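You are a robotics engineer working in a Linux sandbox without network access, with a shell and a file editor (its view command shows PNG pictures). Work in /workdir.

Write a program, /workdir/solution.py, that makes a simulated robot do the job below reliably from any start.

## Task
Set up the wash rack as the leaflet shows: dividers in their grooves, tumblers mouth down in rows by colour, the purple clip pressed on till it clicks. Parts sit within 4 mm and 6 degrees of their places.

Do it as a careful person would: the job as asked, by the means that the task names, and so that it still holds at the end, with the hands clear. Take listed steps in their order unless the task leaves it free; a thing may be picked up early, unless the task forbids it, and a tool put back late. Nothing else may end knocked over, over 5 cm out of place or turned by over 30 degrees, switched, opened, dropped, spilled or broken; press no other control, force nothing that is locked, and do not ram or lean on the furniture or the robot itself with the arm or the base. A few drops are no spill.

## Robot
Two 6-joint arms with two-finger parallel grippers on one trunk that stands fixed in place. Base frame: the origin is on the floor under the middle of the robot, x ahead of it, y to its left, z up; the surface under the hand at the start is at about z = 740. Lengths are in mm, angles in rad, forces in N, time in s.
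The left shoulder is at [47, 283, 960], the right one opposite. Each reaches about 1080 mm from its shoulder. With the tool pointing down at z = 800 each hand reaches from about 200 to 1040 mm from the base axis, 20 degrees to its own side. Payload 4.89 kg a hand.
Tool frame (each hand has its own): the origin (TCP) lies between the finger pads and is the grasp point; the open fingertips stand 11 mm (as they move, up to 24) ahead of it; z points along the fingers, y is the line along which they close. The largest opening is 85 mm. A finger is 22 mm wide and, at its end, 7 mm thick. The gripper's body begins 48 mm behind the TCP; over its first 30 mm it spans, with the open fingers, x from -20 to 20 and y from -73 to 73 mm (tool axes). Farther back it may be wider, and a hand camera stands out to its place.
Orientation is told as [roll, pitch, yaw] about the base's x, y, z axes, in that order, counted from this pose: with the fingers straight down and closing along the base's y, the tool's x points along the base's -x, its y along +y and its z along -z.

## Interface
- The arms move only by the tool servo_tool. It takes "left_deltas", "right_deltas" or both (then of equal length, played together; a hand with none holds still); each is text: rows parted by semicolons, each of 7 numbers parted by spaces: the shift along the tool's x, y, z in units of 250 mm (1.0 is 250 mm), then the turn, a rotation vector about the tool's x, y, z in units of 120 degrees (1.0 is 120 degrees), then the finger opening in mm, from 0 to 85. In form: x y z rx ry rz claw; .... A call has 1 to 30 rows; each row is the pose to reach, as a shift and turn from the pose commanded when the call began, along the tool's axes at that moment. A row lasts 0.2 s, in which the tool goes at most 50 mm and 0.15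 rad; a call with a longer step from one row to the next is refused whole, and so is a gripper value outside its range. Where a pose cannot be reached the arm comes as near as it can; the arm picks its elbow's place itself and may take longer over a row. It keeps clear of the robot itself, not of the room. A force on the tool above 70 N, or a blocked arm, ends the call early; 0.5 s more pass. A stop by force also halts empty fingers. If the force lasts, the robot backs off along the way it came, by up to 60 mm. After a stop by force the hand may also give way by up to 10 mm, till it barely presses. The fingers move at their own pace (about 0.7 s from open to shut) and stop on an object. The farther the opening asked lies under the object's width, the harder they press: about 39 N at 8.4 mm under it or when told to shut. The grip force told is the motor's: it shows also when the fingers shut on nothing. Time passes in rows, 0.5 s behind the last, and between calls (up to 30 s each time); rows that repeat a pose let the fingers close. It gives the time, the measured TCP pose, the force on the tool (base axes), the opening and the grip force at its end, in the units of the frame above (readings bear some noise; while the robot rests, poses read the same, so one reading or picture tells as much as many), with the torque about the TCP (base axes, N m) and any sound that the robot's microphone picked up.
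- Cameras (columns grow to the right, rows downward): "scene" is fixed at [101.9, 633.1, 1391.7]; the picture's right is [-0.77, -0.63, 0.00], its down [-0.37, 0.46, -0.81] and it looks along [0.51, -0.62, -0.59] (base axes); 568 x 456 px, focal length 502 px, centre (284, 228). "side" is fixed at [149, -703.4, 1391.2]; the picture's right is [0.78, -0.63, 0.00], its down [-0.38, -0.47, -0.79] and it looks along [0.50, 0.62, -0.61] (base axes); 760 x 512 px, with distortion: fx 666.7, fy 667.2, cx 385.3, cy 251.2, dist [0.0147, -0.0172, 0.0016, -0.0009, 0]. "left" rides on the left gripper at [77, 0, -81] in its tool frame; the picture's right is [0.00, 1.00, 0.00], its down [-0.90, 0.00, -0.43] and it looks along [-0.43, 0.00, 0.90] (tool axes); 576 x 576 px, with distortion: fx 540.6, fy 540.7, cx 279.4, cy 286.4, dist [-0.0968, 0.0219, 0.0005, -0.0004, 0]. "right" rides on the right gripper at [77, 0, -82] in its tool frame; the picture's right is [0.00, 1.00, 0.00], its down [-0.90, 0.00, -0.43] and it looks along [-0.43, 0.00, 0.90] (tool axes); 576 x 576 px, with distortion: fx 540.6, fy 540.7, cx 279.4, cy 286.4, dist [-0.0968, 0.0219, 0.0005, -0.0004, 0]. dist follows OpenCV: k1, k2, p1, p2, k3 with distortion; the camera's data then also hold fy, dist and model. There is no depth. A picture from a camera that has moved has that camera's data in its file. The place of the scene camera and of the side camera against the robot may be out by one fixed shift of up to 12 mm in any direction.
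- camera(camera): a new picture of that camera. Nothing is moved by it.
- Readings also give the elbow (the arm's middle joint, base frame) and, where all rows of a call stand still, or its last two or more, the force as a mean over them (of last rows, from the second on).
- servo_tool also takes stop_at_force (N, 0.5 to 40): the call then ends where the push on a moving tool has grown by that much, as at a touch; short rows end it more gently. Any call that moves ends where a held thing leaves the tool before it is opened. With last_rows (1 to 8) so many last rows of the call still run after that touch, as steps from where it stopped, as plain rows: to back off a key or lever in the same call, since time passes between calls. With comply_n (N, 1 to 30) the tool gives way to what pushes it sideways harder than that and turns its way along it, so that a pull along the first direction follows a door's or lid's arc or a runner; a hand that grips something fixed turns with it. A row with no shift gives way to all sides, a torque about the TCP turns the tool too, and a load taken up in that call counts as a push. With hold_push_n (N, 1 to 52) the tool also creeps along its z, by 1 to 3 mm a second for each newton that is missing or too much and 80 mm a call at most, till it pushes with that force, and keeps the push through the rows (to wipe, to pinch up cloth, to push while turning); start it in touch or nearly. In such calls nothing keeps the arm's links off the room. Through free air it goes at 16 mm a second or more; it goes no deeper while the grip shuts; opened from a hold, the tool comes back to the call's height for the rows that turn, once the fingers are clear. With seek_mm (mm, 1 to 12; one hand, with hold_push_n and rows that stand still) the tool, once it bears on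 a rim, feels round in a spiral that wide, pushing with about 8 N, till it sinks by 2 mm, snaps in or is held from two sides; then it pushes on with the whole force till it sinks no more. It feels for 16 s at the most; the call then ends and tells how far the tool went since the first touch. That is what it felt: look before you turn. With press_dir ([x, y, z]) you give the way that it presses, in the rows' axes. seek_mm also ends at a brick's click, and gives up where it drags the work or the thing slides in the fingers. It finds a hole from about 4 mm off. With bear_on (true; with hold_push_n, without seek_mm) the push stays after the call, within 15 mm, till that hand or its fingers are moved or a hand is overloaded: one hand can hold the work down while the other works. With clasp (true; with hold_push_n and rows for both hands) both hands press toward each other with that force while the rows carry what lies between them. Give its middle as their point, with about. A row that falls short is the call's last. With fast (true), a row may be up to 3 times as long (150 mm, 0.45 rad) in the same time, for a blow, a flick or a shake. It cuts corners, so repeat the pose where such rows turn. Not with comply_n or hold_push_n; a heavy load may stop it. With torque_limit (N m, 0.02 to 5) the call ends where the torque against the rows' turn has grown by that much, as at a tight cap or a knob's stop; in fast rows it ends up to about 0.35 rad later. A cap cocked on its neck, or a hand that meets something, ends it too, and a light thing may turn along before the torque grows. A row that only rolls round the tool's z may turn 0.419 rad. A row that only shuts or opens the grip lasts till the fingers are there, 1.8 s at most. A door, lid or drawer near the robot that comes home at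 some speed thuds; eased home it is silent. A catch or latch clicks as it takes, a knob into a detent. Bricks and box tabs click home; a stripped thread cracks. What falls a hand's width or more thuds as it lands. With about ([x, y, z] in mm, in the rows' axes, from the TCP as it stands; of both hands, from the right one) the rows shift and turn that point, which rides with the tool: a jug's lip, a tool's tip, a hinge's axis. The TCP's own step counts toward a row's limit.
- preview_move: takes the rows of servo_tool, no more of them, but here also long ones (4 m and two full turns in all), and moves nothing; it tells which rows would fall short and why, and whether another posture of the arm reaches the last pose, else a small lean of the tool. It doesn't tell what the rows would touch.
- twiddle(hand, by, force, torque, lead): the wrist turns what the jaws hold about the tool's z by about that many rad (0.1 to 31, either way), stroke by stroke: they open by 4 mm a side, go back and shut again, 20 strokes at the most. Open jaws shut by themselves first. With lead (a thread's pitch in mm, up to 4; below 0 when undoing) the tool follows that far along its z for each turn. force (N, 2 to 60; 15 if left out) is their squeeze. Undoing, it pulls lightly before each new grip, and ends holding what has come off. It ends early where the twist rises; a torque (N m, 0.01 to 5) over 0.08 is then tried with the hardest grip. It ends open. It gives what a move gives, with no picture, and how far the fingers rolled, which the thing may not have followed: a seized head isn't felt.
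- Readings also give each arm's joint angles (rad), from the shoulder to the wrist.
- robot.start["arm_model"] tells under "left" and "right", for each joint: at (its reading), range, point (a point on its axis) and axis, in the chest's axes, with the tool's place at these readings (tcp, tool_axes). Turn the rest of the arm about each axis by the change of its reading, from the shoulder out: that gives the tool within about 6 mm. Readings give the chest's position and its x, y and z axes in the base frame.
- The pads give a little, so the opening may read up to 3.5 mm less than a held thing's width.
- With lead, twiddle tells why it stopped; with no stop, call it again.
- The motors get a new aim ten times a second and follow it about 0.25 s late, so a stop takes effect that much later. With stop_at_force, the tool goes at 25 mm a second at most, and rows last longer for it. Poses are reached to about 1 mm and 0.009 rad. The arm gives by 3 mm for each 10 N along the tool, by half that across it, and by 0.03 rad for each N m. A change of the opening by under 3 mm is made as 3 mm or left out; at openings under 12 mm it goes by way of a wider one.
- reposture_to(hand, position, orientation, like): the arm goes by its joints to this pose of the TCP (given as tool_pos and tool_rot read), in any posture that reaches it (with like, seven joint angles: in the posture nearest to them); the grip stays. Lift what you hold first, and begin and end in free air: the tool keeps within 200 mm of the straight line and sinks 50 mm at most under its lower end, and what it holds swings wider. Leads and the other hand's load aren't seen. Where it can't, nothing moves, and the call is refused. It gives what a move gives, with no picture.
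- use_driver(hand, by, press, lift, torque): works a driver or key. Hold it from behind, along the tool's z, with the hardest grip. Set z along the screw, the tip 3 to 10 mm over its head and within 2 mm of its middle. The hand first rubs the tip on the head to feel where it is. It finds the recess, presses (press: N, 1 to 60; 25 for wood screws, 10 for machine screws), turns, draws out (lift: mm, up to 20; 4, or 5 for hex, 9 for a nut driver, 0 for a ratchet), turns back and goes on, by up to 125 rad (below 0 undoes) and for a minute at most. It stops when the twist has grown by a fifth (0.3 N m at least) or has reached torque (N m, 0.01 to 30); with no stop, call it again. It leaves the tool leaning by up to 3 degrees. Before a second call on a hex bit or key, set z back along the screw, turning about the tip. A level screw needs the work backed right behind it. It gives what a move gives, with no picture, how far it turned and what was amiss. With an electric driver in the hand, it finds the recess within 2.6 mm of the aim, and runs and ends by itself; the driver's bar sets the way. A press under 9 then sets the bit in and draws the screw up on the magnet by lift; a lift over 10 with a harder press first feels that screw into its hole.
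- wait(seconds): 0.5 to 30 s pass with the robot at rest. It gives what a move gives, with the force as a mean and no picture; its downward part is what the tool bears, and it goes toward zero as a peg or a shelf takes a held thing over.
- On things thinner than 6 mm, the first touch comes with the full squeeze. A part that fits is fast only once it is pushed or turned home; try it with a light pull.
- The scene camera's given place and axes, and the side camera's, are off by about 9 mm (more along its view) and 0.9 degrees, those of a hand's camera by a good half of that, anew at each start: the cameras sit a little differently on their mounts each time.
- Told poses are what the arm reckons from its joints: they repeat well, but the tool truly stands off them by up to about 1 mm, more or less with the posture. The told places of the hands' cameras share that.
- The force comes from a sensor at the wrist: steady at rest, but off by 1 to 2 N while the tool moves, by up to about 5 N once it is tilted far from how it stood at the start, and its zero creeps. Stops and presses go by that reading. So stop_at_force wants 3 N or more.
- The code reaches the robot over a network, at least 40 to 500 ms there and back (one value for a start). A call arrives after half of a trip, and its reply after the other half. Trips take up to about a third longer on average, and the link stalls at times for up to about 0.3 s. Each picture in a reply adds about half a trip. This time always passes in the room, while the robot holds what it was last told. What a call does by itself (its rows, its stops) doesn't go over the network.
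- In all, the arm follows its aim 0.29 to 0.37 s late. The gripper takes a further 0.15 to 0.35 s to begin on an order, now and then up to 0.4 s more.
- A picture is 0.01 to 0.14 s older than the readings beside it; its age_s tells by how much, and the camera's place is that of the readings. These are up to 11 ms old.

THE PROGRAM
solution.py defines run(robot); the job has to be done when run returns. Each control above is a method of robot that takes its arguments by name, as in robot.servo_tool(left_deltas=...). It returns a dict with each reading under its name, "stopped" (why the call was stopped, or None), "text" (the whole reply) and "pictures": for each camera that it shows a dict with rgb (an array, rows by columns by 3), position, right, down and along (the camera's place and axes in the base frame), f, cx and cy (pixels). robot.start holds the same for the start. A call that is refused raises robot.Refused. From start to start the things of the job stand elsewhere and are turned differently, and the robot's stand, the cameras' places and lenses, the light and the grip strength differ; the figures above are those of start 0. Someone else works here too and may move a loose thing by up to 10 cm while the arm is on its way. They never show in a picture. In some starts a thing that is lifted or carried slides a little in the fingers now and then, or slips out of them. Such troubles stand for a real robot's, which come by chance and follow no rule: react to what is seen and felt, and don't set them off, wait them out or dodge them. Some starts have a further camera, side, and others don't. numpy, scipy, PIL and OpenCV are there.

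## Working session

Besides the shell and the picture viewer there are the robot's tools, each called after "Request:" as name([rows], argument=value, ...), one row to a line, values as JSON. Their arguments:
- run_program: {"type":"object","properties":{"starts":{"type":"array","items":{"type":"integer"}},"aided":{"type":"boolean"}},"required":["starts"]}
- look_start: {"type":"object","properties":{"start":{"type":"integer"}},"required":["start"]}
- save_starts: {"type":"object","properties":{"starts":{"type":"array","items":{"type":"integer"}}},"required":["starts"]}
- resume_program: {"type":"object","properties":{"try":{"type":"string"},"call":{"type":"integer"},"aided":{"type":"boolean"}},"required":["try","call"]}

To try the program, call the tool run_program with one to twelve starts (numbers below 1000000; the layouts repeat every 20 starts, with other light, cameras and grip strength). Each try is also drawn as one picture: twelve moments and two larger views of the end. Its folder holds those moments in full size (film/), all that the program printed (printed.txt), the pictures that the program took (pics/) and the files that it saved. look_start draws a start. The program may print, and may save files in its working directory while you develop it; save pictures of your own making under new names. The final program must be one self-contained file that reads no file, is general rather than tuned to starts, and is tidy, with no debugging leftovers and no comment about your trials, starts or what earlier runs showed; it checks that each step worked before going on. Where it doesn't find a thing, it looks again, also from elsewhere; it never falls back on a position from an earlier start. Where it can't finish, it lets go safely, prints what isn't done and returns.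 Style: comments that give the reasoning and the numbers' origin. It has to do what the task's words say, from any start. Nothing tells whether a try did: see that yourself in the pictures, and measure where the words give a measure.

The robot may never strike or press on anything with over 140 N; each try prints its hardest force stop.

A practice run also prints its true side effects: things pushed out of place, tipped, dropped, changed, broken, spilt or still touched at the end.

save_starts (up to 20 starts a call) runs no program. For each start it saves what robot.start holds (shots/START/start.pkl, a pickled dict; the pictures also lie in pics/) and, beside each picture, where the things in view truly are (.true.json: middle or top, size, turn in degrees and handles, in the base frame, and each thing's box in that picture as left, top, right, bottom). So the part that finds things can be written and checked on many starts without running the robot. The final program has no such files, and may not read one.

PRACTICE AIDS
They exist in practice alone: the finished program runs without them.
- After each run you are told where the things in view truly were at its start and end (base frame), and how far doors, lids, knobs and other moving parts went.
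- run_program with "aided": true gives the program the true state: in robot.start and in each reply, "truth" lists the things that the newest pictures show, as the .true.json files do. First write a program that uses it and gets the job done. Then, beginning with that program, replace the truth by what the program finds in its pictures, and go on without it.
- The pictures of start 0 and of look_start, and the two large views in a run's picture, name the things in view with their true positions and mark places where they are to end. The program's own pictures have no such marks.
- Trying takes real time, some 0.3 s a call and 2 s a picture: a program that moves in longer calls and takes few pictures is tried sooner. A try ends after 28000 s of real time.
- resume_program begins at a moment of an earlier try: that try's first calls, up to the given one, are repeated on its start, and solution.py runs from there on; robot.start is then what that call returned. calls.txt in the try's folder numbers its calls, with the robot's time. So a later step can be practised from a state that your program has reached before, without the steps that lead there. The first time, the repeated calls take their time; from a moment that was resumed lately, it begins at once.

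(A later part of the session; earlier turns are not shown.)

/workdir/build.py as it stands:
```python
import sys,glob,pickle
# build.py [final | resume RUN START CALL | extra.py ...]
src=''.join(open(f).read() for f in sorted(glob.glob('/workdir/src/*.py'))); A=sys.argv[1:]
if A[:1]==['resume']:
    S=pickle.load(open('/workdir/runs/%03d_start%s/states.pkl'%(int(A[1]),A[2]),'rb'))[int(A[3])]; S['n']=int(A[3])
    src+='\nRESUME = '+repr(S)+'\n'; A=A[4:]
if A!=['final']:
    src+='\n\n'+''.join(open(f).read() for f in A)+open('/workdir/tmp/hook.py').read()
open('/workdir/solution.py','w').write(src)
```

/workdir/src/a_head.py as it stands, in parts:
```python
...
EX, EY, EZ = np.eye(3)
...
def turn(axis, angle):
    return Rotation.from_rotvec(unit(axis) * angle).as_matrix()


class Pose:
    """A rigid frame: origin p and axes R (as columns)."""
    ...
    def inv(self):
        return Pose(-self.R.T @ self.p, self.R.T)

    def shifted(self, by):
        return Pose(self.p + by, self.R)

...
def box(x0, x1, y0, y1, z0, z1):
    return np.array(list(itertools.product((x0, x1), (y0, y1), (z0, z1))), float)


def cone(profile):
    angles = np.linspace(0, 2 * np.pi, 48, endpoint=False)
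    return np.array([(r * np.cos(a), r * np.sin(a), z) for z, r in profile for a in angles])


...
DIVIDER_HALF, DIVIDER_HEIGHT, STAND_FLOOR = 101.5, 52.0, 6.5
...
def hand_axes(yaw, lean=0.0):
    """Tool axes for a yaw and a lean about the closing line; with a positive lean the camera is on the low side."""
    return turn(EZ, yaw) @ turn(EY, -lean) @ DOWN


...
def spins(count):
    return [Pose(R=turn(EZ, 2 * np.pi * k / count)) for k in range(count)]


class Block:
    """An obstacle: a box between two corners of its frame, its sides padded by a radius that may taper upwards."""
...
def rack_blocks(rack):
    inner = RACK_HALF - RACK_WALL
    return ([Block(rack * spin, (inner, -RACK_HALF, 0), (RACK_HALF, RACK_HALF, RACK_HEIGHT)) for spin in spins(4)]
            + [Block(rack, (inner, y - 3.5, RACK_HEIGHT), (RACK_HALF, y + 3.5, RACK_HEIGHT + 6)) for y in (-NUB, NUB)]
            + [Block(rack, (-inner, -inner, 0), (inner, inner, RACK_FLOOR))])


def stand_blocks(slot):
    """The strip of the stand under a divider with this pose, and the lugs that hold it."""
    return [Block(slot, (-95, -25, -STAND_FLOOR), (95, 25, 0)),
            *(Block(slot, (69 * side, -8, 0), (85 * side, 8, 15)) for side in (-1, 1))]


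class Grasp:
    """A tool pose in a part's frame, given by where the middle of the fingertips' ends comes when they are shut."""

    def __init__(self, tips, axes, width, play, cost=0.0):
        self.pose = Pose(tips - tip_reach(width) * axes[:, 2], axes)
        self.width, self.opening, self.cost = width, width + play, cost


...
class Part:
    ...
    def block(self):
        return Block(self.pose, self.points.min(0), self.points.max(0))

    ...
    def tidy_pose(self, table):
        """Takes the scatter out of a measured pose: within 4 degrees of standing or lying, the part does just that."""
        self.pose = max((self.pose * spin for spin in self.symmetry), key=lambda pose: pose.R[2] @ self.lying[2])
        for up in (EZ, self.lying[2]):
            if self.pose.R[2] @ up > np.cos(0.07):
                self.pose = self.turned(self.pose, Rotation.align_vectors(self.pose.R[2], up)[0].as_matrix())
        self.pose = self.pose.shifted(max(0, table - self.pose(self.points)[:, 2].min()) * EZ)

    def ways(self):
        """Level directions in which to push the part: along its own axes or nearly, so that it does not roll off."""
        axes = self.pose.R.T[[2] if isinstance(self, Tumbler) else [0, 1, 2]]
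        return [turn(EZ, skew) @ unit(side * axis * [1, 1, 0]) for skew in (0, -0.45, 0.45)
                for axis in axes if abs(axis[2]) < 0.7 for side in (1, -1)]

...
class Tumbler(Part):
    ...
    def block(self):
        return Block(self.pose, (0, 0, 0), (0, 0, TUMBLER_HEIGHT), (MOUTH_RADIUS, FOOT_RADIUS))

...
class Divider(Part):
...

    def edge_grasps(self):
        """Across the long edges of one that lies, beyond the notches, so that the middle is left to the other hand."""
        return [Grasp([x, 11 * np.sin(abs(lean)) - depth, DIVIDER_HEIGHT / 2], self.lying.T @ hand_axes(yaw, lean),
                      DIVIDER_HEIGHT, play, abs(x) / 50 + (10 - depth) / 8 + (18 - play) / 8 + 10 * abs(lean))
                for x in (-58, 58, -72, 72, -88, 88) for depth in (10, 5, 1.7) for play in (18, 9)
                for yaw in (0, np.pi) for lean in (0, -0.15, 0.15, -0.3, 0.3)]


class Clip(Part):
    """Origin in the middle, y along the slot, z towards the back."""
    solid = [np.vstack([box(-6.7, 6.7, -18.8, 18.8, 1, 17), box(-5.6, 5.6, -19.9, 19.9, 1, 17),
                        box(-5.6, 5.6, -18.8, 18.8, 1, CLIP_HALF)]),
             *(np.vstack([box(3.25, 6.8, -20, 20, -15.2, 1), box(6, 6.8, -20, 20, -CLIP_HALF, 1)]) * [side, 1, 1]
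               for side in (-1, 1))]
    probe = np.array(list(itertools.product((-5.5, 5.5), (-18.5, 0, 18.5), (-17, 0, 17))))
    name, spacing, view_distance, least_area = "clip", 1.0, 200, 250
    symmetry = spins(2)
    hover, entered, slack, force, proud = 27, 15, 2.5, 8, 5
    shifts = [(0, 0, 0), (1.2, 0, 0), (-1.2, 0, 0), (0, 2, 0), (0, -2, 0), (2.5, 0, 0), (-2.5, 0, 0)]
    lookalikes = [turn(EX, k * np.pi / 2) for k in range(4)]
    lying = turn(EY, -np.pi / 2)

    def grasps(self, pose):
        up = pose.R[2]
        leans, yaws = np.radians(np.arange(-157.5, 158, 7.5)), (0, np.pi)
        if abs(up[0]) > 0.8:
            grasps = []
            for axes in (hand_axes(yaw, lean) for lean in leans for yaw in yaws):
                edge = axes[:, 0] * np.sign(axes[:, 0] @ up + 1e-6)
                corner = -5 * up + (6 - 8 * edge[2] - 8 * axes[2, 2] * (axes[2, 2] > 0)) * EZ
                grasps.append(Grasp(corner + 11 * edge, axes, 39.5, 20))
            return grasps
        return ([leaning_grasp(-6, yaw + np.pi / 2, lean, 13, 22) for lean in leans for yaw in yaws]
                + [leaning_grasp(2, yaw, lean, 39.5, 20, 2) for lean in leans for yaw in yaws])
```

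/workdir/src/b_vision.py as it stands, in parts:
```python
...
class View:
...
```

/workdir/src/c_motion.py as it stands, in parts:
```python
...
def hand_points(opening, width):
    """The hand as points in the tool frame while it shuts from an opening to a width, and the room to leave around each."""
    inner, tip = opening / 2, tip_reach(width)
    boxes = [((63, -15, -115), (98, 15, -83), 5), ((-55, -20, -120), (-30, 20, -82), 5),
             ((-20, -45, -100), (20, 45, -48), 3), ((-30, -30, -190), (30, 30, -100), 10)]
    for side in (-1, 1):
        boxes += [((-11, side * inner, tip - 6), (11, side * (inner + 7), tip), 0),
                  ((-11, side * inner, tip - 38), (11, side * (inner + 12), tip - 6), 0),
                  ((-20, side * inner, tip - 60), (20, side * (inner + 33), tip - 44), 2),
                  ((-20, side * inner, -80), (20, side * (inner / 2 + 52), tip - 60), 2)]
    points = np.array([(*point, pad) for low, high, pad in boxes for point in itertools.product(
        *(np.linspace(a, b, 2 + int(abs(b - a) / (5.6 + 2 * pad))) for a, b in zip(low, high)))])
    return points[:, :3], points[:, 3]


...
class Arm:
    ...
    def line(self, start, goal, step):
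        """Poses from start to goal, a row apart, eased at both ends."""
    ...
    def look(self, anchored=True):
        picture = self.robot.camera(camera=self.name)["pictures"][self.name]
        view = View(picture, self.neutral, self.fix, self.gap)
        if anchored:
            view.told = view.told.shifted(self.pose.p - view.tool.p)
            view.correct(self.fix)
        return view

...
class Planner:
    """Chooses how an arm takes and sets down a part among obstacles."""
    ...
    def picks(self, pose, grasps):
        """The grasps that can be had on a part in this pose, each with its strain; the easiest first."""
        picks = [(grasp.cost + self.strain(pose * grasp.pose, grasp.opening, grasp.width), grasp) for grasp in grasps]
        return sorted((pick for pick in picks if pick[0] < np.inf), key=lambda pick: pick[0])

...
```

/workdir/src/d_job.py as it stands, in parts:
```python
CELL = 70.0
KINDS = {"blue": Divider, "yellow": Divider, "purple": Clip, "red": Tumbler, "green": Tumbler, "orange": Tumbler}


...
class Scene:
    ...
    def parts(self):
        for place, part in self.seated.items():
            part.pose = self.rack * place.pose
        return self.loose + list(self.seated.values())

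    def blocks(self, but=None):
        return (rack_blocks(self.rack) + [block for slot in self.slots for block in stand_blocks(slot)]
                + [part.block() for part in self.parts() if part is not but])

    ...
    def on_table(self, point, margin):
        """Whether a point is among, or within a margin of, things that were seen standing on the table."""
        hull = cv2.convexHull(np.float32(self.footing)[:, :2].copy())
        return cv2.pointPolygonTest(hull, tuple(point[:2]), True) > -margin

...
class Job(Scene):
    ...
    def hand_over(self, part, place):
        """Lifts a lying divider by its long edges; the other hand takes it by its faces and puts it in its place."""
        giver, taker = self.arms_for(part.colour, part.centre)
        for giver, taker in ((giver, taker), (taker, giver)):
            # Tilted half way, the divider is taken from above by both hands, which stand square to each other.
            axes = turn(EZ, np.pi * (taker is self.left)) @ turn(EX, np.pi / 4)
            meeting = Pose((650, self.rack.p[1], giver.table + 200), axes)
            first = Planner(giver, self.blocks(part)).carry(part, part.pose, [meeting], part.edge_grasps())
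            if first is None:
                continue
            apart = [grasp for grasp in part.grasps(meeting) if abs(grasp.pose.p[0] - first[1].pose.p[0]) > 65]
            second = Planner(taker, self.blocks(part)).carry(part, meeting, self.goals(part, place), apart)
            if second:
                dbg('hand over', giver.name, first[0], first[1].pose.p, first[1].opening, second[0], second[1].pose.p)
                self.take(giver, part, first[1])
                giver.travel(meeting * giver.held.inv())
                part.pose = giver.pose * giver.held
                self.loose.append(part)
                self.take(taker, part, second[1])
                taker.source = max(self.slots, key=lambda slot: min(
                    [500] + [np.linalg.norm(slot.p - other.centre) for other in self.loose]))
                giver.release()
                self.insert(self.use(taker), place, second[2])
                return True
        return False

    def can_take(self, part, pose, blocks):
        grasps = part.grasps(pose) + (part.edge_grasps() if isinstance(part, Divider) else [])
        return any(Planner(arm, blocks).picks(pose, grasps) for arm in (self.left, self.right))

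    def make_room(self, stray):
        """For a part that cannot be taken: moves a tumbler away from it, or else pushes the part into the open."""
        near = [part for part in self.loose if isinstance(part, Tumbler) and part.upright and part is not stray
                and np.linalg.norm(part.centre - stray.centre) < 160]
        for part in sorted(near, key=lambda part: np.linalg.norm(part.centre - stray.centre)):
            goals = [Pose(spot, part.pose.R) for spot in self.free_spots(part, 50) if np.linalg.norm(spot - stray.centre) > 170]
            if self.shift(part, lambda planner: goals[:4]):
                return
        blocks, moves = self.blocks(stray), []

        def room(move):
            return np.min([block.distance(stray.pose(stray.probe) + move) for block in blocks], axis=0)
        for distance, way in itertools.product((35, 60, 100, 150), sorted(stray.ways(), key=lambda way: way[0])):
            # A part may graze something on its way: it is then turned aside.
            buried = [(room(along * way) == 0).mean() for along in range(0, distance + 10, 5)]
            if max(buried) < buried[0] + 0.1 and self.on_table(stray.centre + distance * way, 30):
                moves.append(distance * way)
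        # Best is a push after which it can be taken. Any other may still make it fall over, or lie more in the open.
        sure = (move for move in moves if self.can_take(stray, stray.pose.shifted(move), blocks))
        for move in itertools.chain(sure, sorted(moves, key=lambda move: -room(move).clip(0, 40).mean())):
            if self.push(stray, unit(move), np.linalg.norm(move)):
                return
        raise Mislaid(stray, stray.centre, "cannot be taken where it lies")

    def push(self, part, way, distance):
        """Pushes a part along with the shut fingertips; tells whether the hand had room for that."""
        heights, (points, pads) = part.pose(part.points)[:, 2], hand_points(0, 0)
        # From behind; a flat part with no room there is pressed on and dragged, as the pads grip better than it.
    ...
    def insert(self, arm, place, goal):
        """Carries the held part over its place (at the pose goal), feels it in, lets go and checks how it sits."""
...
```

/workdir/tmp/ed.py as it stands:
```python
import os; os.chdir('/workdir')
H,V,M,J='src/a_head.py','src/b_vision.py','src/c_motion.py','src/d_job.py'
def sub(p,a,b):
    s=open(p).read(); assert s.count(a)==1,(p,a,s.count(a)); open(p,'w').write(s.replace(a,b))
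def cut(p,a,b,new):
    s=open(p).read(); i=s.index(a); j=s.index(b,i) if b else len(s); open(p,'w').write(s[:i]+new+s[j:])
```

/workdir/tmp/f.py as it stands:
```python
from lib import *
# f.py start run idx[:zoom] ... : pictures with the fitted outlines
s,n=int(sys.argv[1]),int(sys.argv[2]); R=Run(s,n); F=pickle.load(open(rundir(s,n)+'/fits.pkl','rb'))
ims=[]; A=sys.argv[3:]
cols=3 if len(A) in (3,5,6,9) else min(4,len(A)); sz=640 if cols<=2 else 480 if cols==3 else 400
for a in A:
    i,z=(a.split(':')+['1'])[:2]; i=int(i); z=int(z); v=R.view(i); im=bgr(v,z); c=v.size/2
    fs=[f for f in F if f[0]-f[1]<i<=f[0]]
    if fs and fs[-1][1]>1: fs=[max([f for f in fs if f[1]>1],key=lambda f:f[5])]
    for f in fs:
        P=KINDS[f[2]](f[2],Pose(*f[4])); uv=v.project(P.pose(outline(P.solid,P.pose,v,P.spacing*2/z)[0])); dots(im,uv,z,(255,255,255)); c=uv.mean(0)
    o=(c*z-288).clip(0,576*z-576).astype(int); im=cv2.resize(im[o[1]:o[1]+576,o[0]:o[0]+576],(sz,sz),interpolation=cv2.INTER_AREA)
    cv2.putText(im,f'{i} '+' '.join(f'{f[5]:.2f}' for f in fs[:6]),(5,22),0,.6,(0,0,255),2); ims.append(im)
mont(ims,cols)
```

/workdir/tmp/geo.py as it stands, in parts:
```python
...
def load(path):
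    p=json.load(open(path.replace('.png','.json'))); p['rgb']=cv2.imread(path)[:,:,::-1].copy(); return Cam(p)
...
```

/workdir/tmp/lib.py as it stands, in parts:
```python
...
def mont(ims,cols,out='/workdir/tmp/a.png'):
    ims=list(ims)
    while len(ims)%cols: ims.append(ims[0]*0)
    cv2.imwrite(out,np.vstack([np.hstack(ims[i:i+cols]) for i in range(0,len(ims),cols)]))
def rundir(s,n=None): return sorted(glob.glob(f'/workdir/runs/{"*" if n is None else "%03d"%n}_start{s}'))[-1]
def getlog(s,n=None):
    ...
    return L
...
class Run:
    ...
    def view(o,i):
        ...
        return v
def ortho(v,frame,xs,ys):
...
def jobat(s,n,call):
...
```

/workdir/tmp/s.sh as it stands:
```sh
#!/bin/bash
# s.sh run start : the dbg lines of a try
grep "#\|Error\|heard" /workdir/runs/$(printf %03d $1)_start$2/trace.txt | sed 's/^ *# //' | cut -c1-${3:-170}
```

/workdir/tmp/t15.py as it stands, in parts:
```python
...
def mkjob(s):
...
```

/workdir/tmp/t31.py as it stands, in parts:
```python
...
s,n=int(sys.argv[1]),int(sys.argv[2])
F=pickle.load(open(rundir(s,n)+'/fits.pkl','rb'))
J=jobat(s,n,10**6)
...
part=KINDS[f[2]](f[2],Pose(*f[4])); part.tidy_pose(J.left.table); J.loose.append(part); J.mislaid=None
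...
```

```bash
cd /workdir/tmp && cat t15.py | head -30; cat > t32.py <<'EOF'
from t15 import *
ims=[]
for s in range(20):
    S=pickle.load(open(f'/workdir/shots/{s}/start.pkl','rb')); v=View(S['pictures']['scene'])
    xs=np.arange(-750,750,4.); ys=np.arange(300,1300,4.)
    fr=Pose((0,0,740),np.array([[0,1,0],[1,0,0],[0,0,-1.]]))
    im=ortho(v,fr,xs,ys); J,cl=mkjob(s)
    for x in (400,500,900,1000,1100): cv2.line(im,(0,int((x-300)/4)),(375,int((x-300)/4)),(255,128,0),1)
    c=J.rack(box(-109,109,-109,109,0,0)[[0,2,6,4]]); cv2.polylines(im,[np.int32(np.c_[(c[:,1]+750)/4,(c[:,0]-300)/4])],True,(0,0,255),1)
    cv2.putText(im,f'{s} x={J.rack.p[0]:.0f}',(3,14),0,.5,(0,0,255),2); ims.append(im)
mont(ims,4)
EOF
python t32.py
```

```text
from lib import *
def dbg(*a): print('   #',*a)
class Rb: start={'chest position':[0,0,960],'arm_model':{'left':{'point':[[60,420,0]]},'right':{'point':[[60,-420,0]]}},**{h+k:v for h in('left','right') for k,v in (('_tool_pos',[600,0,1000]),('_tool_rot',[0,0,0]),('_force',[0,0,0]),('_finger_gap',85))}}
out={}
if not os.path.exists('lay.pkl'):
  for s in range(20):
    V=pickle.load(open(rundir(s,7 if s<10 else 8)+'/views.pkl','rb'))
    vs=[View(V[i][1],gap=85) for i in range(3)]
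    for v in vs: v.correct(match_fingers([v])[0])
    vr,vl,vc=vs
    r,a=find_rack(vc,740,(720,20),220,True); r=Pose([*r.p[:2],740],r.R); sc=nub_scores(fit_rack(r,vc,height_free=True)[0],[vc]); r=r*spins(4)[sc.argmax()]
    parts=[(c,p) for c in('blue','yellow') for p,_ in standing_dividers(Divider(c),vl,746.5)[:2]]+[(c,p) for c in('red','green','orange') for p,_ in standing_tumblers(Tumbler(c),vr,740)[:3]]
    b=blobs(vl,'purple',100); cl=vl.on_level(b[0].mean(0),750)[0]
    out[s]=((r.p,r.R),[(c,p.p,p.R) for c,p in parts],cl); print(s,r.p.round(),round(yawof(r)),round(a,2),sc.round(1),len(parts),cl.round())
  pickle.dump(out,open('lay.pkl','wb'))
LAY=pickle.load(open('lay.pkl','rb'))
def mkjob(s):
    r,parts,cl=LAY[s]; J=Job(Rb); J.rack=Pose(*r); J.loose=[KINDS[c](c,Pose(p,R)) for c,p,R in parts]
    J.note_slots([p.pose for p in J.loose if isinstance(p,Divider)])
    J.footing=[J.rack([x,y,0]) for x in(-109,109) for y in(-109,109)]+[p.pose.p for p in J.loose]
    return J,cl
if __name__=='__main__':
  for s in range(20):
    J,cl=mkjob(s); C=Clip('purple'); C.pose=C.resting(np.array([*cl[:2],740]),np.eye(3)); J.loose.append(C); t=time.time(); o=[]
    for place in PLACES:
        pl=[(plan[0]+3*k,arm,part,*plan[1:]) for part in J.loose if part.colour==place.colour for k,arm in enumerate(J.arms_for(part.colour,part.centre)) for plan in [Planner(arm,J.blocks(part)).carry(part,part.pose,J.goals(part,place))] if plan]
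        if not pl: o.append('XX'); continue
        c,arm,part,g,goal=min(pl,key=lambda p:p[0]); J.loose.remove(part); J.seated[place]=part
        o.append(f"{c:.1f}{arm.name[0]}{np.degrees(np.arccos(-(goal*g.pose).R[2,2])):.0f}"+('e' if isinstance(part,Clip) and g.width>30 else '')+(f'@{g.pose.p[0]:.0f}' if isinstance(part,Divider) and abs(g.pose.p[0])>8 else ''))
    print(s,J.rack.p[:2].round(),' '.join(o),round(time.time()-t))
```

View /workdir/tmp/a.png

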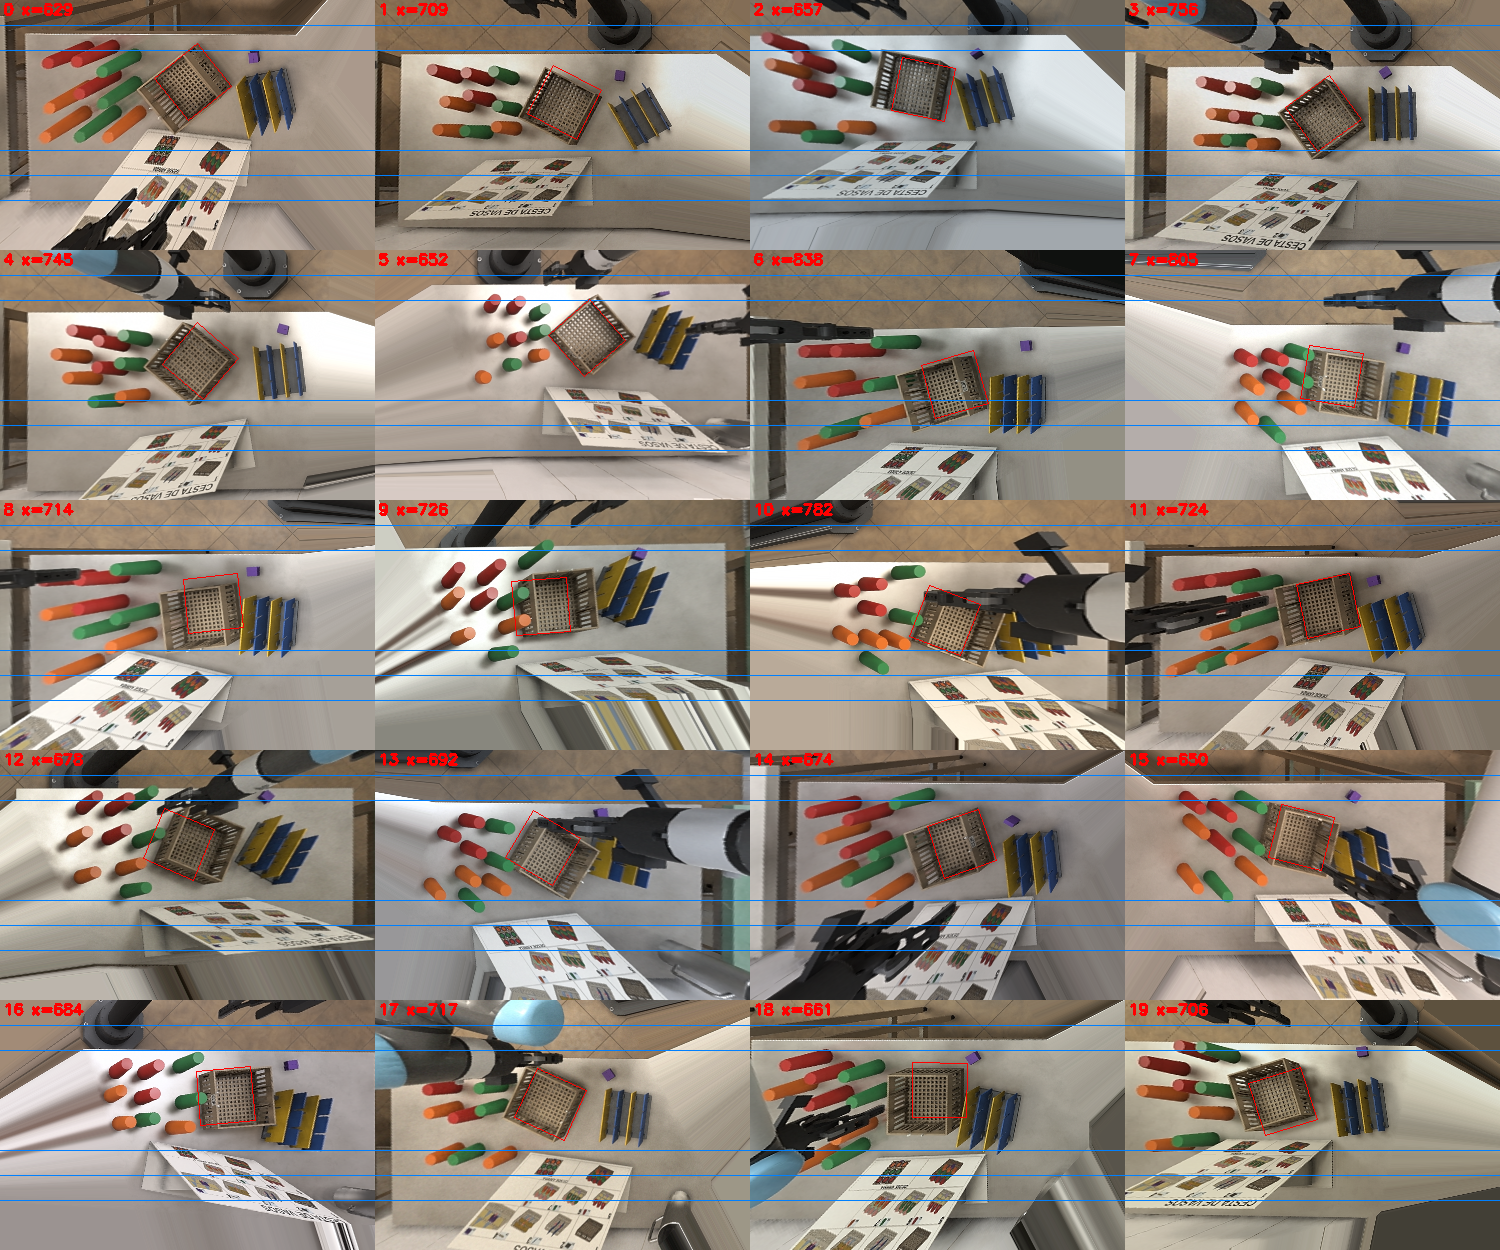

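```bash
cd /workdir && cat > tmp/e3.py <<'EOF'
import sys; sys.path.insert(0,'/workdir/tmp')
from ed import *
sub(H,"def cone(profile):",'''def lattice(low, high, spacing):
    """Points that fill a box between two corners."""
    ticks = [np.linspace(a, b, 2 + int(abs(b - a) / spacing)) for a, b in zip(low, high)]
    return np.array(list(itertools.product(*ticks)))


def cone(profile):''')
sub(M,'''    points = np.array([(*point, pad) for low, high, pad in boxes for point in itertools.product(
        *(np.linspace(a, b, 2 + int(abs(b - a) / (5.6 + 2 * pad))) for a, b in zip(low, high)))])
''','''    points = np.array([(*point, pad) for low, high, pad in boxes for point in lattice(low, high, 5.6 + 2 * pad)])
''')
cut(J,"        blocks, moves = self.blocks(stray), []","            if self.push(stray",'''        blocks, moves = self.blocks(stray), []
        bulk = stray.pose(lattice(stray.points.min(0), stray.points.max(0), 7))
        bulk = bulk[stray.block().distance(bulk) < 0.1]
        farthest = max(bulk[:, 0].max(), self.rack.p[0] + LEAFLET_BEHIND)

        def room(move):
            return np.min([block.distance(bulk + move) for block in blocks], axis=0)
        for distance, way in itertools.product((35, 60, 100, 150), stray.ways()):
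            # A part may graze something on its way: it is then turned aside.
            buried = [(room(along * way) == 0).mean() for along in range(0, distance + 10, 10)]
            if (max(buried) < buried[0] + 0.02 and self.on_table(stray.centre + distance * way, 30)
                    and bulk[:, 0].max() + distance * way[0] <= farthest):
                moves.append(distance * way)
        # Best is a short push into the open and towards the robot, after which the part can be taken.
        # Any other may still make a leaning part fall flat, or bring it to where a second push will do.
        moves.sort(key=lambda move: np.linalg.norm(move) / 20 + move[0] / 30 - room(move).clip(0, 40).mean())
        sure = (move for move in moves if self.can_take(stray, stray.pose.shifted(move), blocks))
        for move in itertools.chain(sure, moves):
''')
sub(J,"CELL = 70.0\n","CELL = 70.0\nLEAFLET_BEHIND = 170.0\n")
EOF
python tmp/e3.py; cd tmp; python t31.py 7 18; python t31.py 2 18; (python t21.py t 1 > o1.txt; python t21.py f 1 > o2.txt ) & python t21.py l 1 > o3.txt; wait; cut -c1-150 o1.txt | awk '{print $0}' | grep -v " shift red" ; echo; cut -c1-150 o2.txt | grep -v "hand over"; echo;  cut -c1-150 o3.txt | grep -v "hand over\| plan "; nproc
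```

```text
   # push [1.   0.07 0.  ] 60.0 right -0.3532399148417704 [810.41 -78.9  776.61] False
[875.75 -72.13 764.64] 11.807543516159058
   # push [-0.96  0.3   0.  ] 35.00000000000001 right -1.3180028490916293 [800.34  73.81 764.35] False
[702.88 103.91 753.93] 1.5666332244873047
4 [ 660. -329.  765.] 95.0 shift orange 0.1 [ 0.  0. -1.] [ 0.  0. -1.] [614.13 155.73 741.5 ] [0. 0. 1.] 12

4 [816. 247. 742.] 90.0 push [-0.88 -0.48  0.  ] 35.0 left 3.818743921929702 [815.59 246.7  770.2 ] True 1
6 [980. 472. 742.] 90.0 FAIL the blue divider cannot be taken where it lies 1
6 [865. 548. 742.] 90.0 FAIL the blue divider cannot be taken where it lies 1

0 [697. 310. 768.] 36.0 push [-0.97 -0.23  0.  ] 150.0 left 0.6894233071201276 [811.53 337.12 797.66] False 2
0 [666. 407. 764.] 51.0 push [-0.97 -0.23  0.  ] 100.00000000000001 left 0.9852988985507097 [780.67 433.75 793.16] False 2
3 [732. 388. 767.] 40.0 push [-1.   -0.02  0.  ] 100.0 left 0.7150916043777751 [850.29 391.11 796.55] False 2
4 [766. 317. 769.] 34.0 push [-0.99 -0.12  0.  ] 150.0 left 1.4946379622824488 [883.45 332.65 794.65] False 2
5 [651. 378. 763.] 54.0 push [ 0.89 -0.45  0.  ] 60.00000000000001 left 1.2571875859249066 [543.64 432.19 791.96] False 2
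6 [879. 328. 764.] 51.0 push [-1.    0.03  0.  ] 150.0 left 1.333080479300458 [992.52 325.1  795.26] False 2
6 [883. 395. 766.] 46.0 push [-1.    0.03  0.  ] 150.0 left 1.2814348302157899 [997.19 391.9  796.87] False 2
7 [881. 356. 760.] 62.0 push [-0.98  0.19  0.  ] 150.0 left 2.424522790546792 [992.98 334.26 790.17] False 1
8 [757. 388. 770.] 29.0 push [-1.    0.08  0.  ] 150.0 left 1.7994605965618844 [876.34 377.77 793.52] False 2
8 [750. 328. 763.] 52.0 push [-1.    0.08  0.  ] 149.99999999999997 left 1.1466252695535324 [867.86 317.98 792.64] False 2
10 [773. 373. 765.] 48.0 push [-0.97 -0.22  0.  ] 150.0 left 0.8830855541221952 [887.57 399.26 794.15] False 2
11 [792. 297. 760.] 62.0 push [-0.96 -0.29  0.  ] 150.00000000000003 left 2.258055351729533 [905.18 331.03 788.77] False 2
12 [666. 213. 770.] 28.0 push [-0.86  0.5   0.  ] 150.0 left 2.0754977181206367 [769.36 152.64 793.68] False 3
14 [726. 370. 762.] 56.0 push [-0.99 -0.12  0.  ] 150.0 left 1.4123315378860446 [842.64 384.9  791.26] False 2
16 [763. 354. 758.] 65.0 push [-0.98  0.21  0.  ] 150.0 left 2.8375427545684744 [878.09 329.08 787.56] False 1
16 [786. 439. 766.] 46.0 push [-0.98  0.21  0.  ] 150.0 left 1.0162643466316195 [900.87 414.28 788.91] False 2
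17 [758. 207. 770.] 29.0 push [-0.99  0.12  0.  ] 150.00000000000003 left 1.7114883815924116 [874.8  193.07 793.38] False 3
18 [724. 228. 760.] 61.0 push [-0.98  0.18  0.  ] 150.0 left 2.100094011473123 [842.09 205.96 789.19] False 2
18 [751. 281. 769.] 33.0 push [-0.98  0.2   0.  ] 150.0 left 1.617333041092776 [868.11 257.12 792.61] False 2
2
```

```bash
cd /workdir && cat > tmp/last.py <<'EOF'
_ns0 = Job.next_step
Job.next_step = lambda J: None if len(J.seated) > len(RESUME['seated']) and not J.mislaid else _ns0(J)
EOF
for s in 2 3 7 11; do echo $s $(grep -A1 "TROUBLE.*\(slipped\|practice\)" runs/018_start$s/trace.txt | grep STATE); done; sed -n 1,4p runs/018_start2/calls.txt; python build.py resume 18 2 $(grep -A1 "TROUBLE.*slipped" runs/018_start2/trace.txt | grep STATE | awk '{print $3}') tmp/last.py
```

```text
2 = STATE 79
3 = STATE 215 = STATE 346
7 = STATE 220
11 = STATE 198
1 3.5 s servo_tool
2 6.1 s servo_tool
3 6.7 s camera
4 9.8 s servo_tool
```

Request:
resume_program(try="018_start2", call=79)

```text
start 2: the program ran to its end; ended at 528 s after 149 calls; force stops 0; side effects: none; picture: runs/019_start2/film.png
truly, at the start (base frame, mm): 
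truly, at the end (base frame, mm): 
Trying again: the yellow divider cannot be taken where it lies
Trying again: the yellow divider cannot be taken where it lies
Trying again: the yellow divider cannot be taken where it lies
Trying again: the yellow divider cannot be taken where it lies
Trying again: the yellow divider cannot be taken where it lies
Trying again: the yellow divider cannot be taken where it lies
Trying again: the yellow divider cannot be taken where it lies
Trying again: the yellow divider cannot be taken where it lies
Trying again: the yellow divider cannot be taken where it lies
Trying again: the yellow divider cannot be taken where it lies
Trying again: the yellow divider cannot be taken where it lies
Trying again: the yellow divider cannot be taken where it lies
Trying again: the yellow divider cannot be taken where it lies
Not done: yellow divider, yellow divider, purple clip, red tumbler, red tumbler, red tumbler, green tumbler, green tumbler, green tumbler, orange tumbler, orange tumbler, orange tumbler, the clip's click
```

```bash
cd /workdir && head -60 runs/019_start2/trace.txt | cut -c1-200; cd tmp; python - <<'EOF'
from lib import *
L=getlog(2,19); print(len(L))
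EOF
```

```text
   # cal left [ 3.07  1.18 -1.    9.61  5.09 -8.24] [653.43 -55.47 739.1 ]
   # cal right [ 1.04  4.37  8.42 -0.68  2.56  4.48] [653.43 -55.47 739.1 ]
   = STATE 79
80 191.2 servo l [583.6, 122.6, 1063.5] [0.0, 0.0, -0.291] F [-0.5, -0.4, 0.3] gap 85.1 0.0  
81 PIC 0 left
   # hunt yellow [695.   88.9 739.1] [array([685., 105., 769.])]
82 195.9 servo l [659.2, 232.2, 1000.3] [0.0, -0.199, -1.377] F [0.1, 0.1, 0.9] gap 85.1 0.1  
83 PIC 1 left
84 200.4 servo l [558.4, 140.8, 1000.6] [-0.003, -0.202, -0.274] F [0.1, 1.1, 0.2] gap 85.1 0.0  
85 PIC 2 left
86 204.9 servo l [596.5, 8.5, 999.6] [0.002, -0.204, 0.824] F [-0.7, 0.4, -0.8] gap 85.1 0.1  
87 PIC 3 left
   # locate (array([702.97, 104.03, 753.65]), array([ 0.  , -0.88, -0.48]), array([-0.99, -0.15,  0.  ])) 0.9105403011514615
88 209.4 servo l [568.8, 248.2, 1091.2] [-0.005, 0.003, -0.072] F [-0.3, 0.1, 0.2] gap 85.1 0.0  
89 PIC 4 left
   # stock [('yellow', [699.0, 240.0], 0.98)] 0
   # TROUBLE the yellow divider cannot be taken where it lies
   = STATE 89
90 213.3 servo l [591.5, 135.7, 1062.7] [0.007, 0.0, -0.267] F [0.8, 0.0, 0.3] gap 85.1 0.1  
91 PIC 5 left
   # hunt yellow [702.97 104.03 739.1 ] [array([685., 105., 769.])]
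92 217.8 servo l [658.9, 233.1, 1000.2] [-0.003, -0.201, -1.376] F [0.6, 0.4, 0.7] gap 85.1 0.1  
93 PIC 6 left
94 222.4 servo l [559.4, 140.5, 999.6] [-0.005, -0.201, -0.271] F [-0.3, 0.2, 0.2] gap 85.1 0.1  
95 PIC 7 left
96 226.9 servo l [595.8, 9.4, 1000.2] [-0.003, -0.204, 0.827] F [-0.1, -0.3, -0.5] gap 85.1 0.1  
97 PIC 8 left
   # locate (array([702.87, 103.84, 753.57]), array([ 0.  , -0.88, -0.48]), array([-0.99, -0.15,  0.  ])) 0.9060283687943262
98 231.4 servo l [569.9, 248.0, 1091.5] [0.0, 0.007, -0.068] F [0.1, -0.5, 0.4] gap 85.1 0.2  
99 PIC 9 left
   # stock [('yellow', [699.0, 240.0], 0.97)] 0
   # TROUBLE the yellow divider cannot be taken where it lies
   = STATE 99
100 235.3 servo l [590.5, 134.9, 1063.6] [-0.002, -0.004, -0.271] F [0.0, 0.5, 0.6] gap 85.1 0.1  
101 PIC 10 left
   # hunt yellow [702.87 103.84 739.1 ] [array([685., 105., 769.])]
102 239.9 servo l [659.1, 234.2, 1001.0] [0.0, -0.199, -1.372] F [-0.2, 0.5, 0.7] gap 85.1 0.0  
103 PIC 11 left
104 244.3 servo l [559.2, 139.9, 1000.0] [0.007, -0.199, -0.282] F [0.3, 0.6, 0.3] gap 85.1 0.1  
105 PIC 12 left
106 248.7 servo l [596.4, 9.9, 1000.4] [-0.006, -0.197, 0.828] F [-0.6, -0.2, -0.1] gap 85.1 0.0  
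107 PIC 13 left
   # locate (array([702.93, 103.78, 753.64]), array([ 0.  , -0.88, -0.48]), array([-0.99, -0.15,  0.  ])) 0.9034543844109831
108 253.1 servo l [570.1, 248.0, 1091.6] [0.004, 0.0, -0.071] F [0.4, 0.2, 0.6] gap 85.1 0.0  
109 PIC 14 left
   # stock [('yellow', [699.0, 240.0], 0.97)] 0
   # push [-0.96  0.29  0.  ] 35.0 right -1.3179433304615273 [800.41  73.74 764.35] False
110 258.8 servo l [449.6, 500.0, 1100.3] [-0.001, 0.007, 0.003] F [0.0, -0.2, 0.5] gap 85.1 0.0  
111 264.7 servo r [800.7, 73.9, 825.0] [0.0, 0.004, 1.272] F [0.2, 0.2, 0.1] gap 0.0 24.8  
112 268.7 servo r [800.4, 73.7, 764.4] [0.0, -0.005, 1.272] F [0.0, 0.0, 1.8] gap 0.0 24.4 {'stop_at_force': 4} 
113 271.6 servo r [772.5, 82.5, 764.5] [0.002, -0.005, 1.272] F [0.1, 0.3, 1.8] gap 0.0 24.6 {'stop_at_force': 6} ["stopped in row 9 (right hand): the force on the tool changed by as much as was asked
114 273.2 servo r [780.4, 80.2, 764.5] [0.0, -0.005, 1.272] F [0.5, 1.2, 1.5] gap 0.0 24.6  
115 275.7 servo r [780.4, 80.2, 824.1] [0.0, -0.005, 1.272] F [0.3, 0.4, -0.5] gap 0.0 24.3  
   = STATE 115
116 281.6 servo r [450.0, -500.1, 1100.2] [0.002, 0.002, 0.0] F [0.8, 0.6, -0.1] gap 0.0 24.6  
117 285.2 servo l [557.3, 144.8, 1063.2] [-0.003, -0.001, -0.263] F [0.7, 0.2, 0.1] gap 85.1 0.1  
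118 PIC 15 left
   # hunt yellow [669.48 114.09 739.1 ] [array([683., 109., 769.])]
119 289.8 servo l [656.6, 236.0, 1000.7] [0.0, -0.194, -1.372] F [0.1, 0.2, 0.9] gap 85.1 0.0  
120 PIC 16 left
70
```

```bash
cd /workdir/tmp; python f.py 2 19 1 2 3 16 17 18; cd ..; tmp/s.sh 19 2 | grep "locate\|push" | cut -c1-140
```

```text
locate (array([702.97, 104.03, 753.65]), array([ 0.  , -0.88, -0.48]), array([-0.99, -0.15,  0.  ])) 0.9105403011514615
locate (array([702.87, 103.84, 753.57]), array([ 0.  , -0.88, -0.48]), array([-0.99, -0.15,  0.  ])) 0.9060283687943262
locate (array([702.93, 103.78, 753.64]), array([ 0.  , -0.88, -0.48]), array([-0.99, -0.15,  0.  ])) 0.9034543844109831
push [-0.96  0.29  0.  ] 35.0 right -1.3179433304615273 [800.41  73.74 764.35] False
locate (array([701.66, 107.03, 754.05]), array([ 0.  , -0.87, -0.49]), array([-0.98, -0.19,  0.  ])) 0.9154185022026432
locate (array([701.75, 107.01, 753.84]), array([ 0.  , -0.87, -0.49]), array([-0.98, -0.19,  0.  ])) 0.9232804232804233
locate (array([701.71, 106.94, 753.87]), array([-0.  ,  0.87, -0.49]), array([ 0.98,  0.19, -0.  ])) 0.9215167548500882
locate (array([701.55, 107.17, 754.01]), array([ 0.  , -0.87, -0.49]), array([-0.98, -0.19,  0.  ])) 0.905726872246696
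locate (array([701.76, 107.05, 753.85]), array([-0.  ,  0.87, -0.49]), array([ 0.98,  0.19, -0.  ])) 0.9188712522045855
locate (array([701.72, 107.03, 753.69]), array([ 0.  , -0.87, -0.49]), array([-0.98, -0.19,  0.  ])) 0.91005291005291
locate (array([701.73, 107.11, 753.86]), array([ 0.  , -0.87, -0.49]), array([-0.98, -0.19,  0.  ])) 0.9198237885462555
locate (array([701.53, 107.01, 754.04]), array([ 0.  , -0.87, -0.49]), array([-0.98, -0.19,  0.  ])) 0.8986784140969163
locate (array([701.85, 107.04, 753.56]), array([ 0.  , -0.87, -0.49]), array([-0.98, -0.19,  0.  ])) 0.9047619047619048
locate (array([701.83, 107.16, 753.7 ]), array([ 0.  , -0.87, -0.49]), array([-0.98, -0.19,  0.  ])) 0.908289241622575
locate (array([701.51, 107.05, 753.99]), array([ 0.  , -0.87, -0.49]), array([-0.98, -0.19,  0.  ])) 0.9091710758377425
```

View /workdir/tmp/a.png

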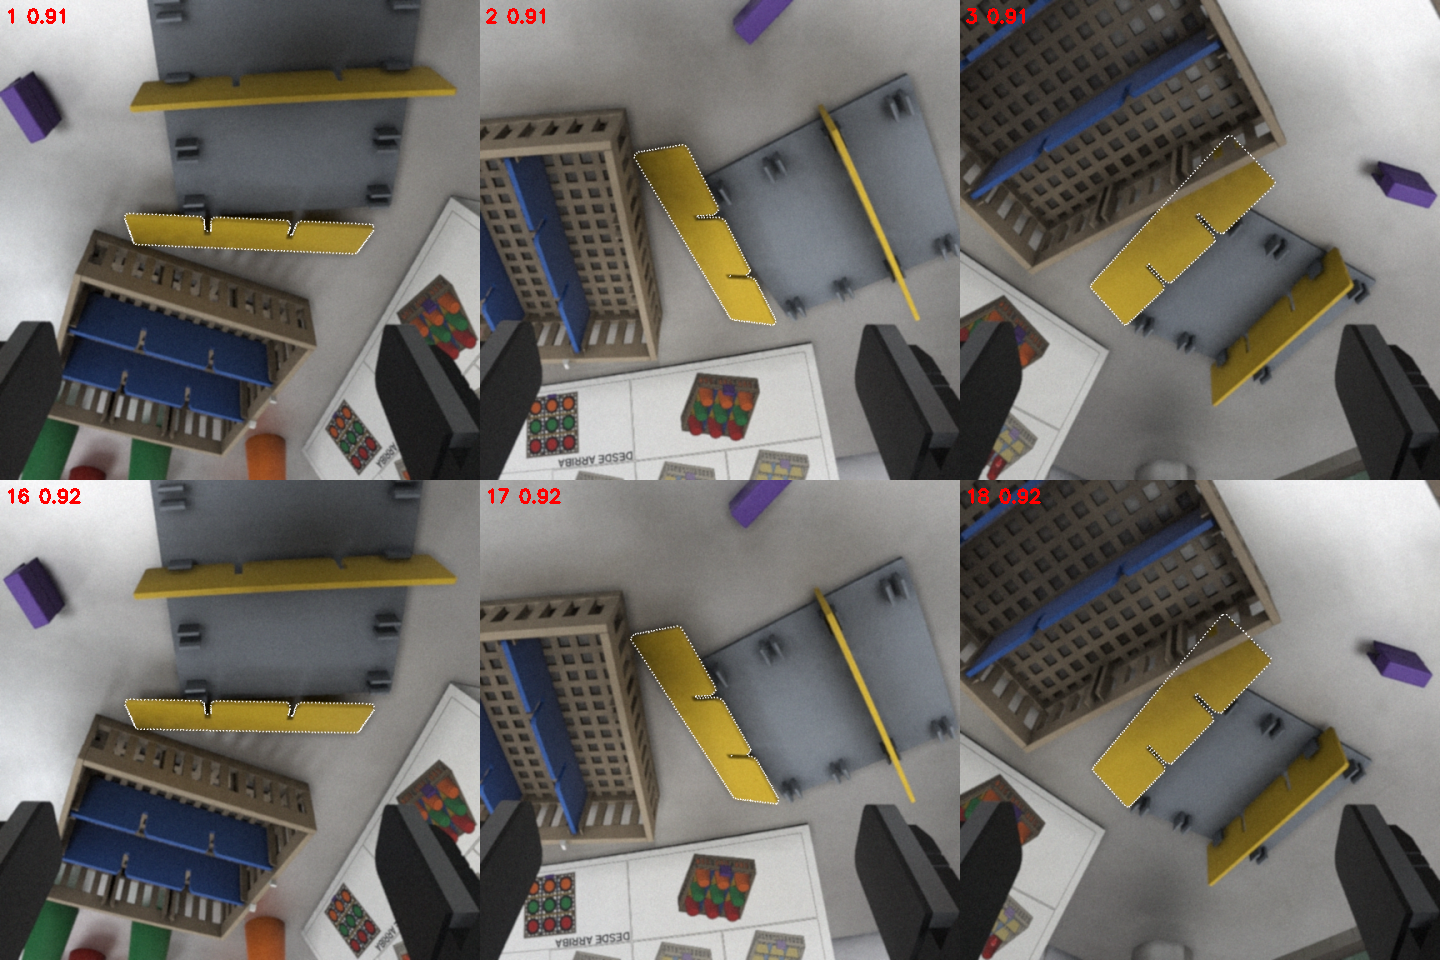

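```bash
cd /workdir/tmp; python - <<'EOF'
from lib import *
R=Run(2,19); J=jobat(2,19,10**6); sl=sorted(J.slots,key=lambda q:q.p[1]); print([q.p for q in sl])
fr=sl[0]; 
if fr.R[1,1]<0: fr=fr*spins(2)[1]
ims=[]
for i in (4,2):
    im=ortho(R.view(i),fr,np.arange(-130,130,.4),np.arange(-70,190,.4))
    for x in (-90,90): cv2.line(im,(int((x+130)/.4),0),(int((x+130)/.4),650),(0,0,255),1)
    for y in (-13,0,163): cv2.line(im,(0,int((y+70)/.4)),(650,int((y+70)/.4)),(0,0,255),1)
    ims.append(im)
mont(ims,2)
EOF
```

```text
[array([724.33, 143.03, 745.6 ]), array([712.27, 191.48, 745.6 ]), array([699.  , 239.45, 745.6 ]), array([685.52, 287.07, 745.6 ])]
```

View /workdir/tmp/a.png

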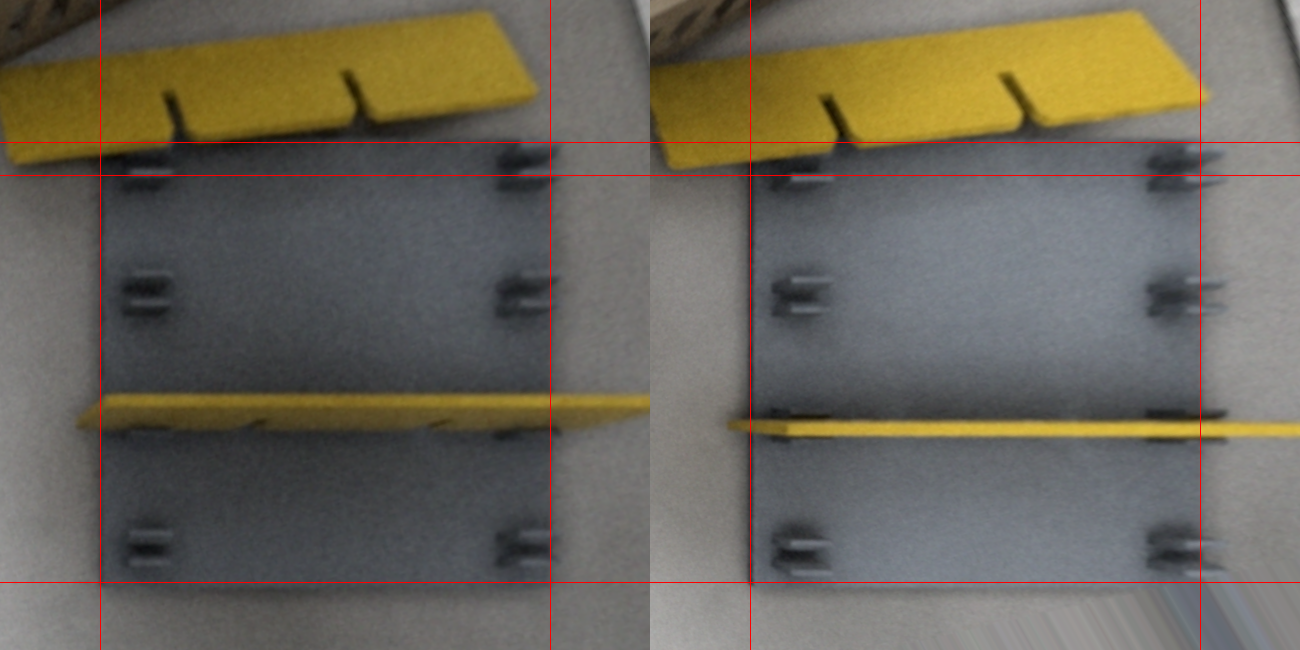

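```bash
cd /workdir && cat > tmp/e4.py <<'EOF'
import sys; sys.path.insert(0,'/workdir/tmp')
from ed import *
cut(H,"def stand_blocks(slot):","class Grasp:",'''def stand_blocks(slots):
    """The dividers' stand, from the poses in which they stood in it: its floor, and the lugs at each slot."""
    blocks = []
    for slot in slots:
        beside = [y for _, y, _ in slot.inv()([other.p for other in slots]) if abs(y) < 60]
        blocks += [Block(slot, (-90, min(beside) - 13, -STAND_FLOOR), (90, max(beside) + 13, 0)),
                   *(Block(slot, (66 * side, -8, 0), (83 * side, 8, 15)) for side in (-1, 1))]
    return blocks


''')
sub(J,'''        return (rack_blocks(self.rack) + [block for slot in self.slots for block in stand_blocks(slot)]
                + [part.block() for part in self.parts() if part is not but])''','''        return rack_blocks(self.rack) + stand_blocks(self.slots) + [part.block() for part in self.parts() if part is not but]''')
cut(H,"    def edge_grasps(self):","class Clip(Part):",'''    def edge_grasps(self, pose):
        """Across the long edges of one that lies; best near an end, so that the middle is left to the other hand.

        Where it lies at a slant, the hand may stand more upright than it, as far as the pads' friction holds.
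        """
        slant, grasps = np.arctan2(pose.R[2, 2], pose.R[2, 1]), []
        for roll in {0, *(share * slant for share in (0.5, 0.8, 1) if 0.1 < share * abs(slant) < 0.55)}:
            rolled = turn(EX, roll) @ self.lying.T
            width = DIVIDER_HEIGHT * np.cos(roll) + 4 * abs(np.sin(roll))
            for x, depth, play, yaw, lean in itertools.product((-18, 18, -56, 56, -72, 72, -88, 88), (10, 5, 1.4), (18, 9),
                                                               (0, np.pi), (0, -0.15, 0.15, -0.3, 0.3)):
                down = depth + DIVIDER_HEIGHT / 2 * abs(np.sin(roll)) - 11 * abs(np.sin(lean))
                cost = abs(abs(x) - 56) / 30 + (10 - depth) / 8 + (18 - play) / 8 + 10 * abs(lean) + 6 * abs(roll)
                grasps.append(Grasp(self.middle + x * EX - down * rolled[:, 2], rolled @ hand_axes(yaw, lean), width, play, cost))
        return grasps


''')
sub(J,"[meeting], part.edge_grasps())","[meeting], part.edge_grasps(part.pose))")
sub(J,"(part.edge_grasps() if","(part.edge_grasps(pose) if")
EOF
python tmp/e4.py; cd tmp; python - <<'EOF'
from lib import *
F=pickle.load(open(rundir(2,18)+'/fits.pkl','rb')); J=jobat(2,18,10**6)
f=max([f for f in F if f[1]>1][-4:],key=lambda f:f[5]); part=KINDS[f[2]](f[2],Pose(*f[4])); part.tidy_pose(J.left.table)
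print(part.pose.R, part.pose(part.points)[:,2].min()-J.left.table)
G=part.edge_grasps(part.pose); print(len(G), {round(float((part.pose*g.pose).R[2,1]),2) for g in G})
for c,g in Planner(J.left,J.blocks(part)).picks(part.pose,G)[:5]: print(c,g.pose.p,(part.pose*g.pose).R[:,2],g.opening)
EOF
python t31.py 2 18; python t31.py 2 19
```

```text
[[ 0.99  0.07  0.13]
 [ 0.15 -0.47 -0.87]
 [-0.    0.88 -0.48]] 0.4258129158549764
1920 {0.48, -0.48, -0.25, 0.0, 0.25, 0.1, -0.1}
   # push [-0.96  0.3   0.  ] 35.00000000000001 right -1.3202448030907177 [800.34  73.81 764.35] False
[702.88 103.91 753.93] 2.4915072917938232
   # push [-0.97  0.26  0.  ] 35.0 right -1.3223620028291616 [800.01  80.57 764.35] False
[701.51 107.05 753.99] 2.4335405826568604
```

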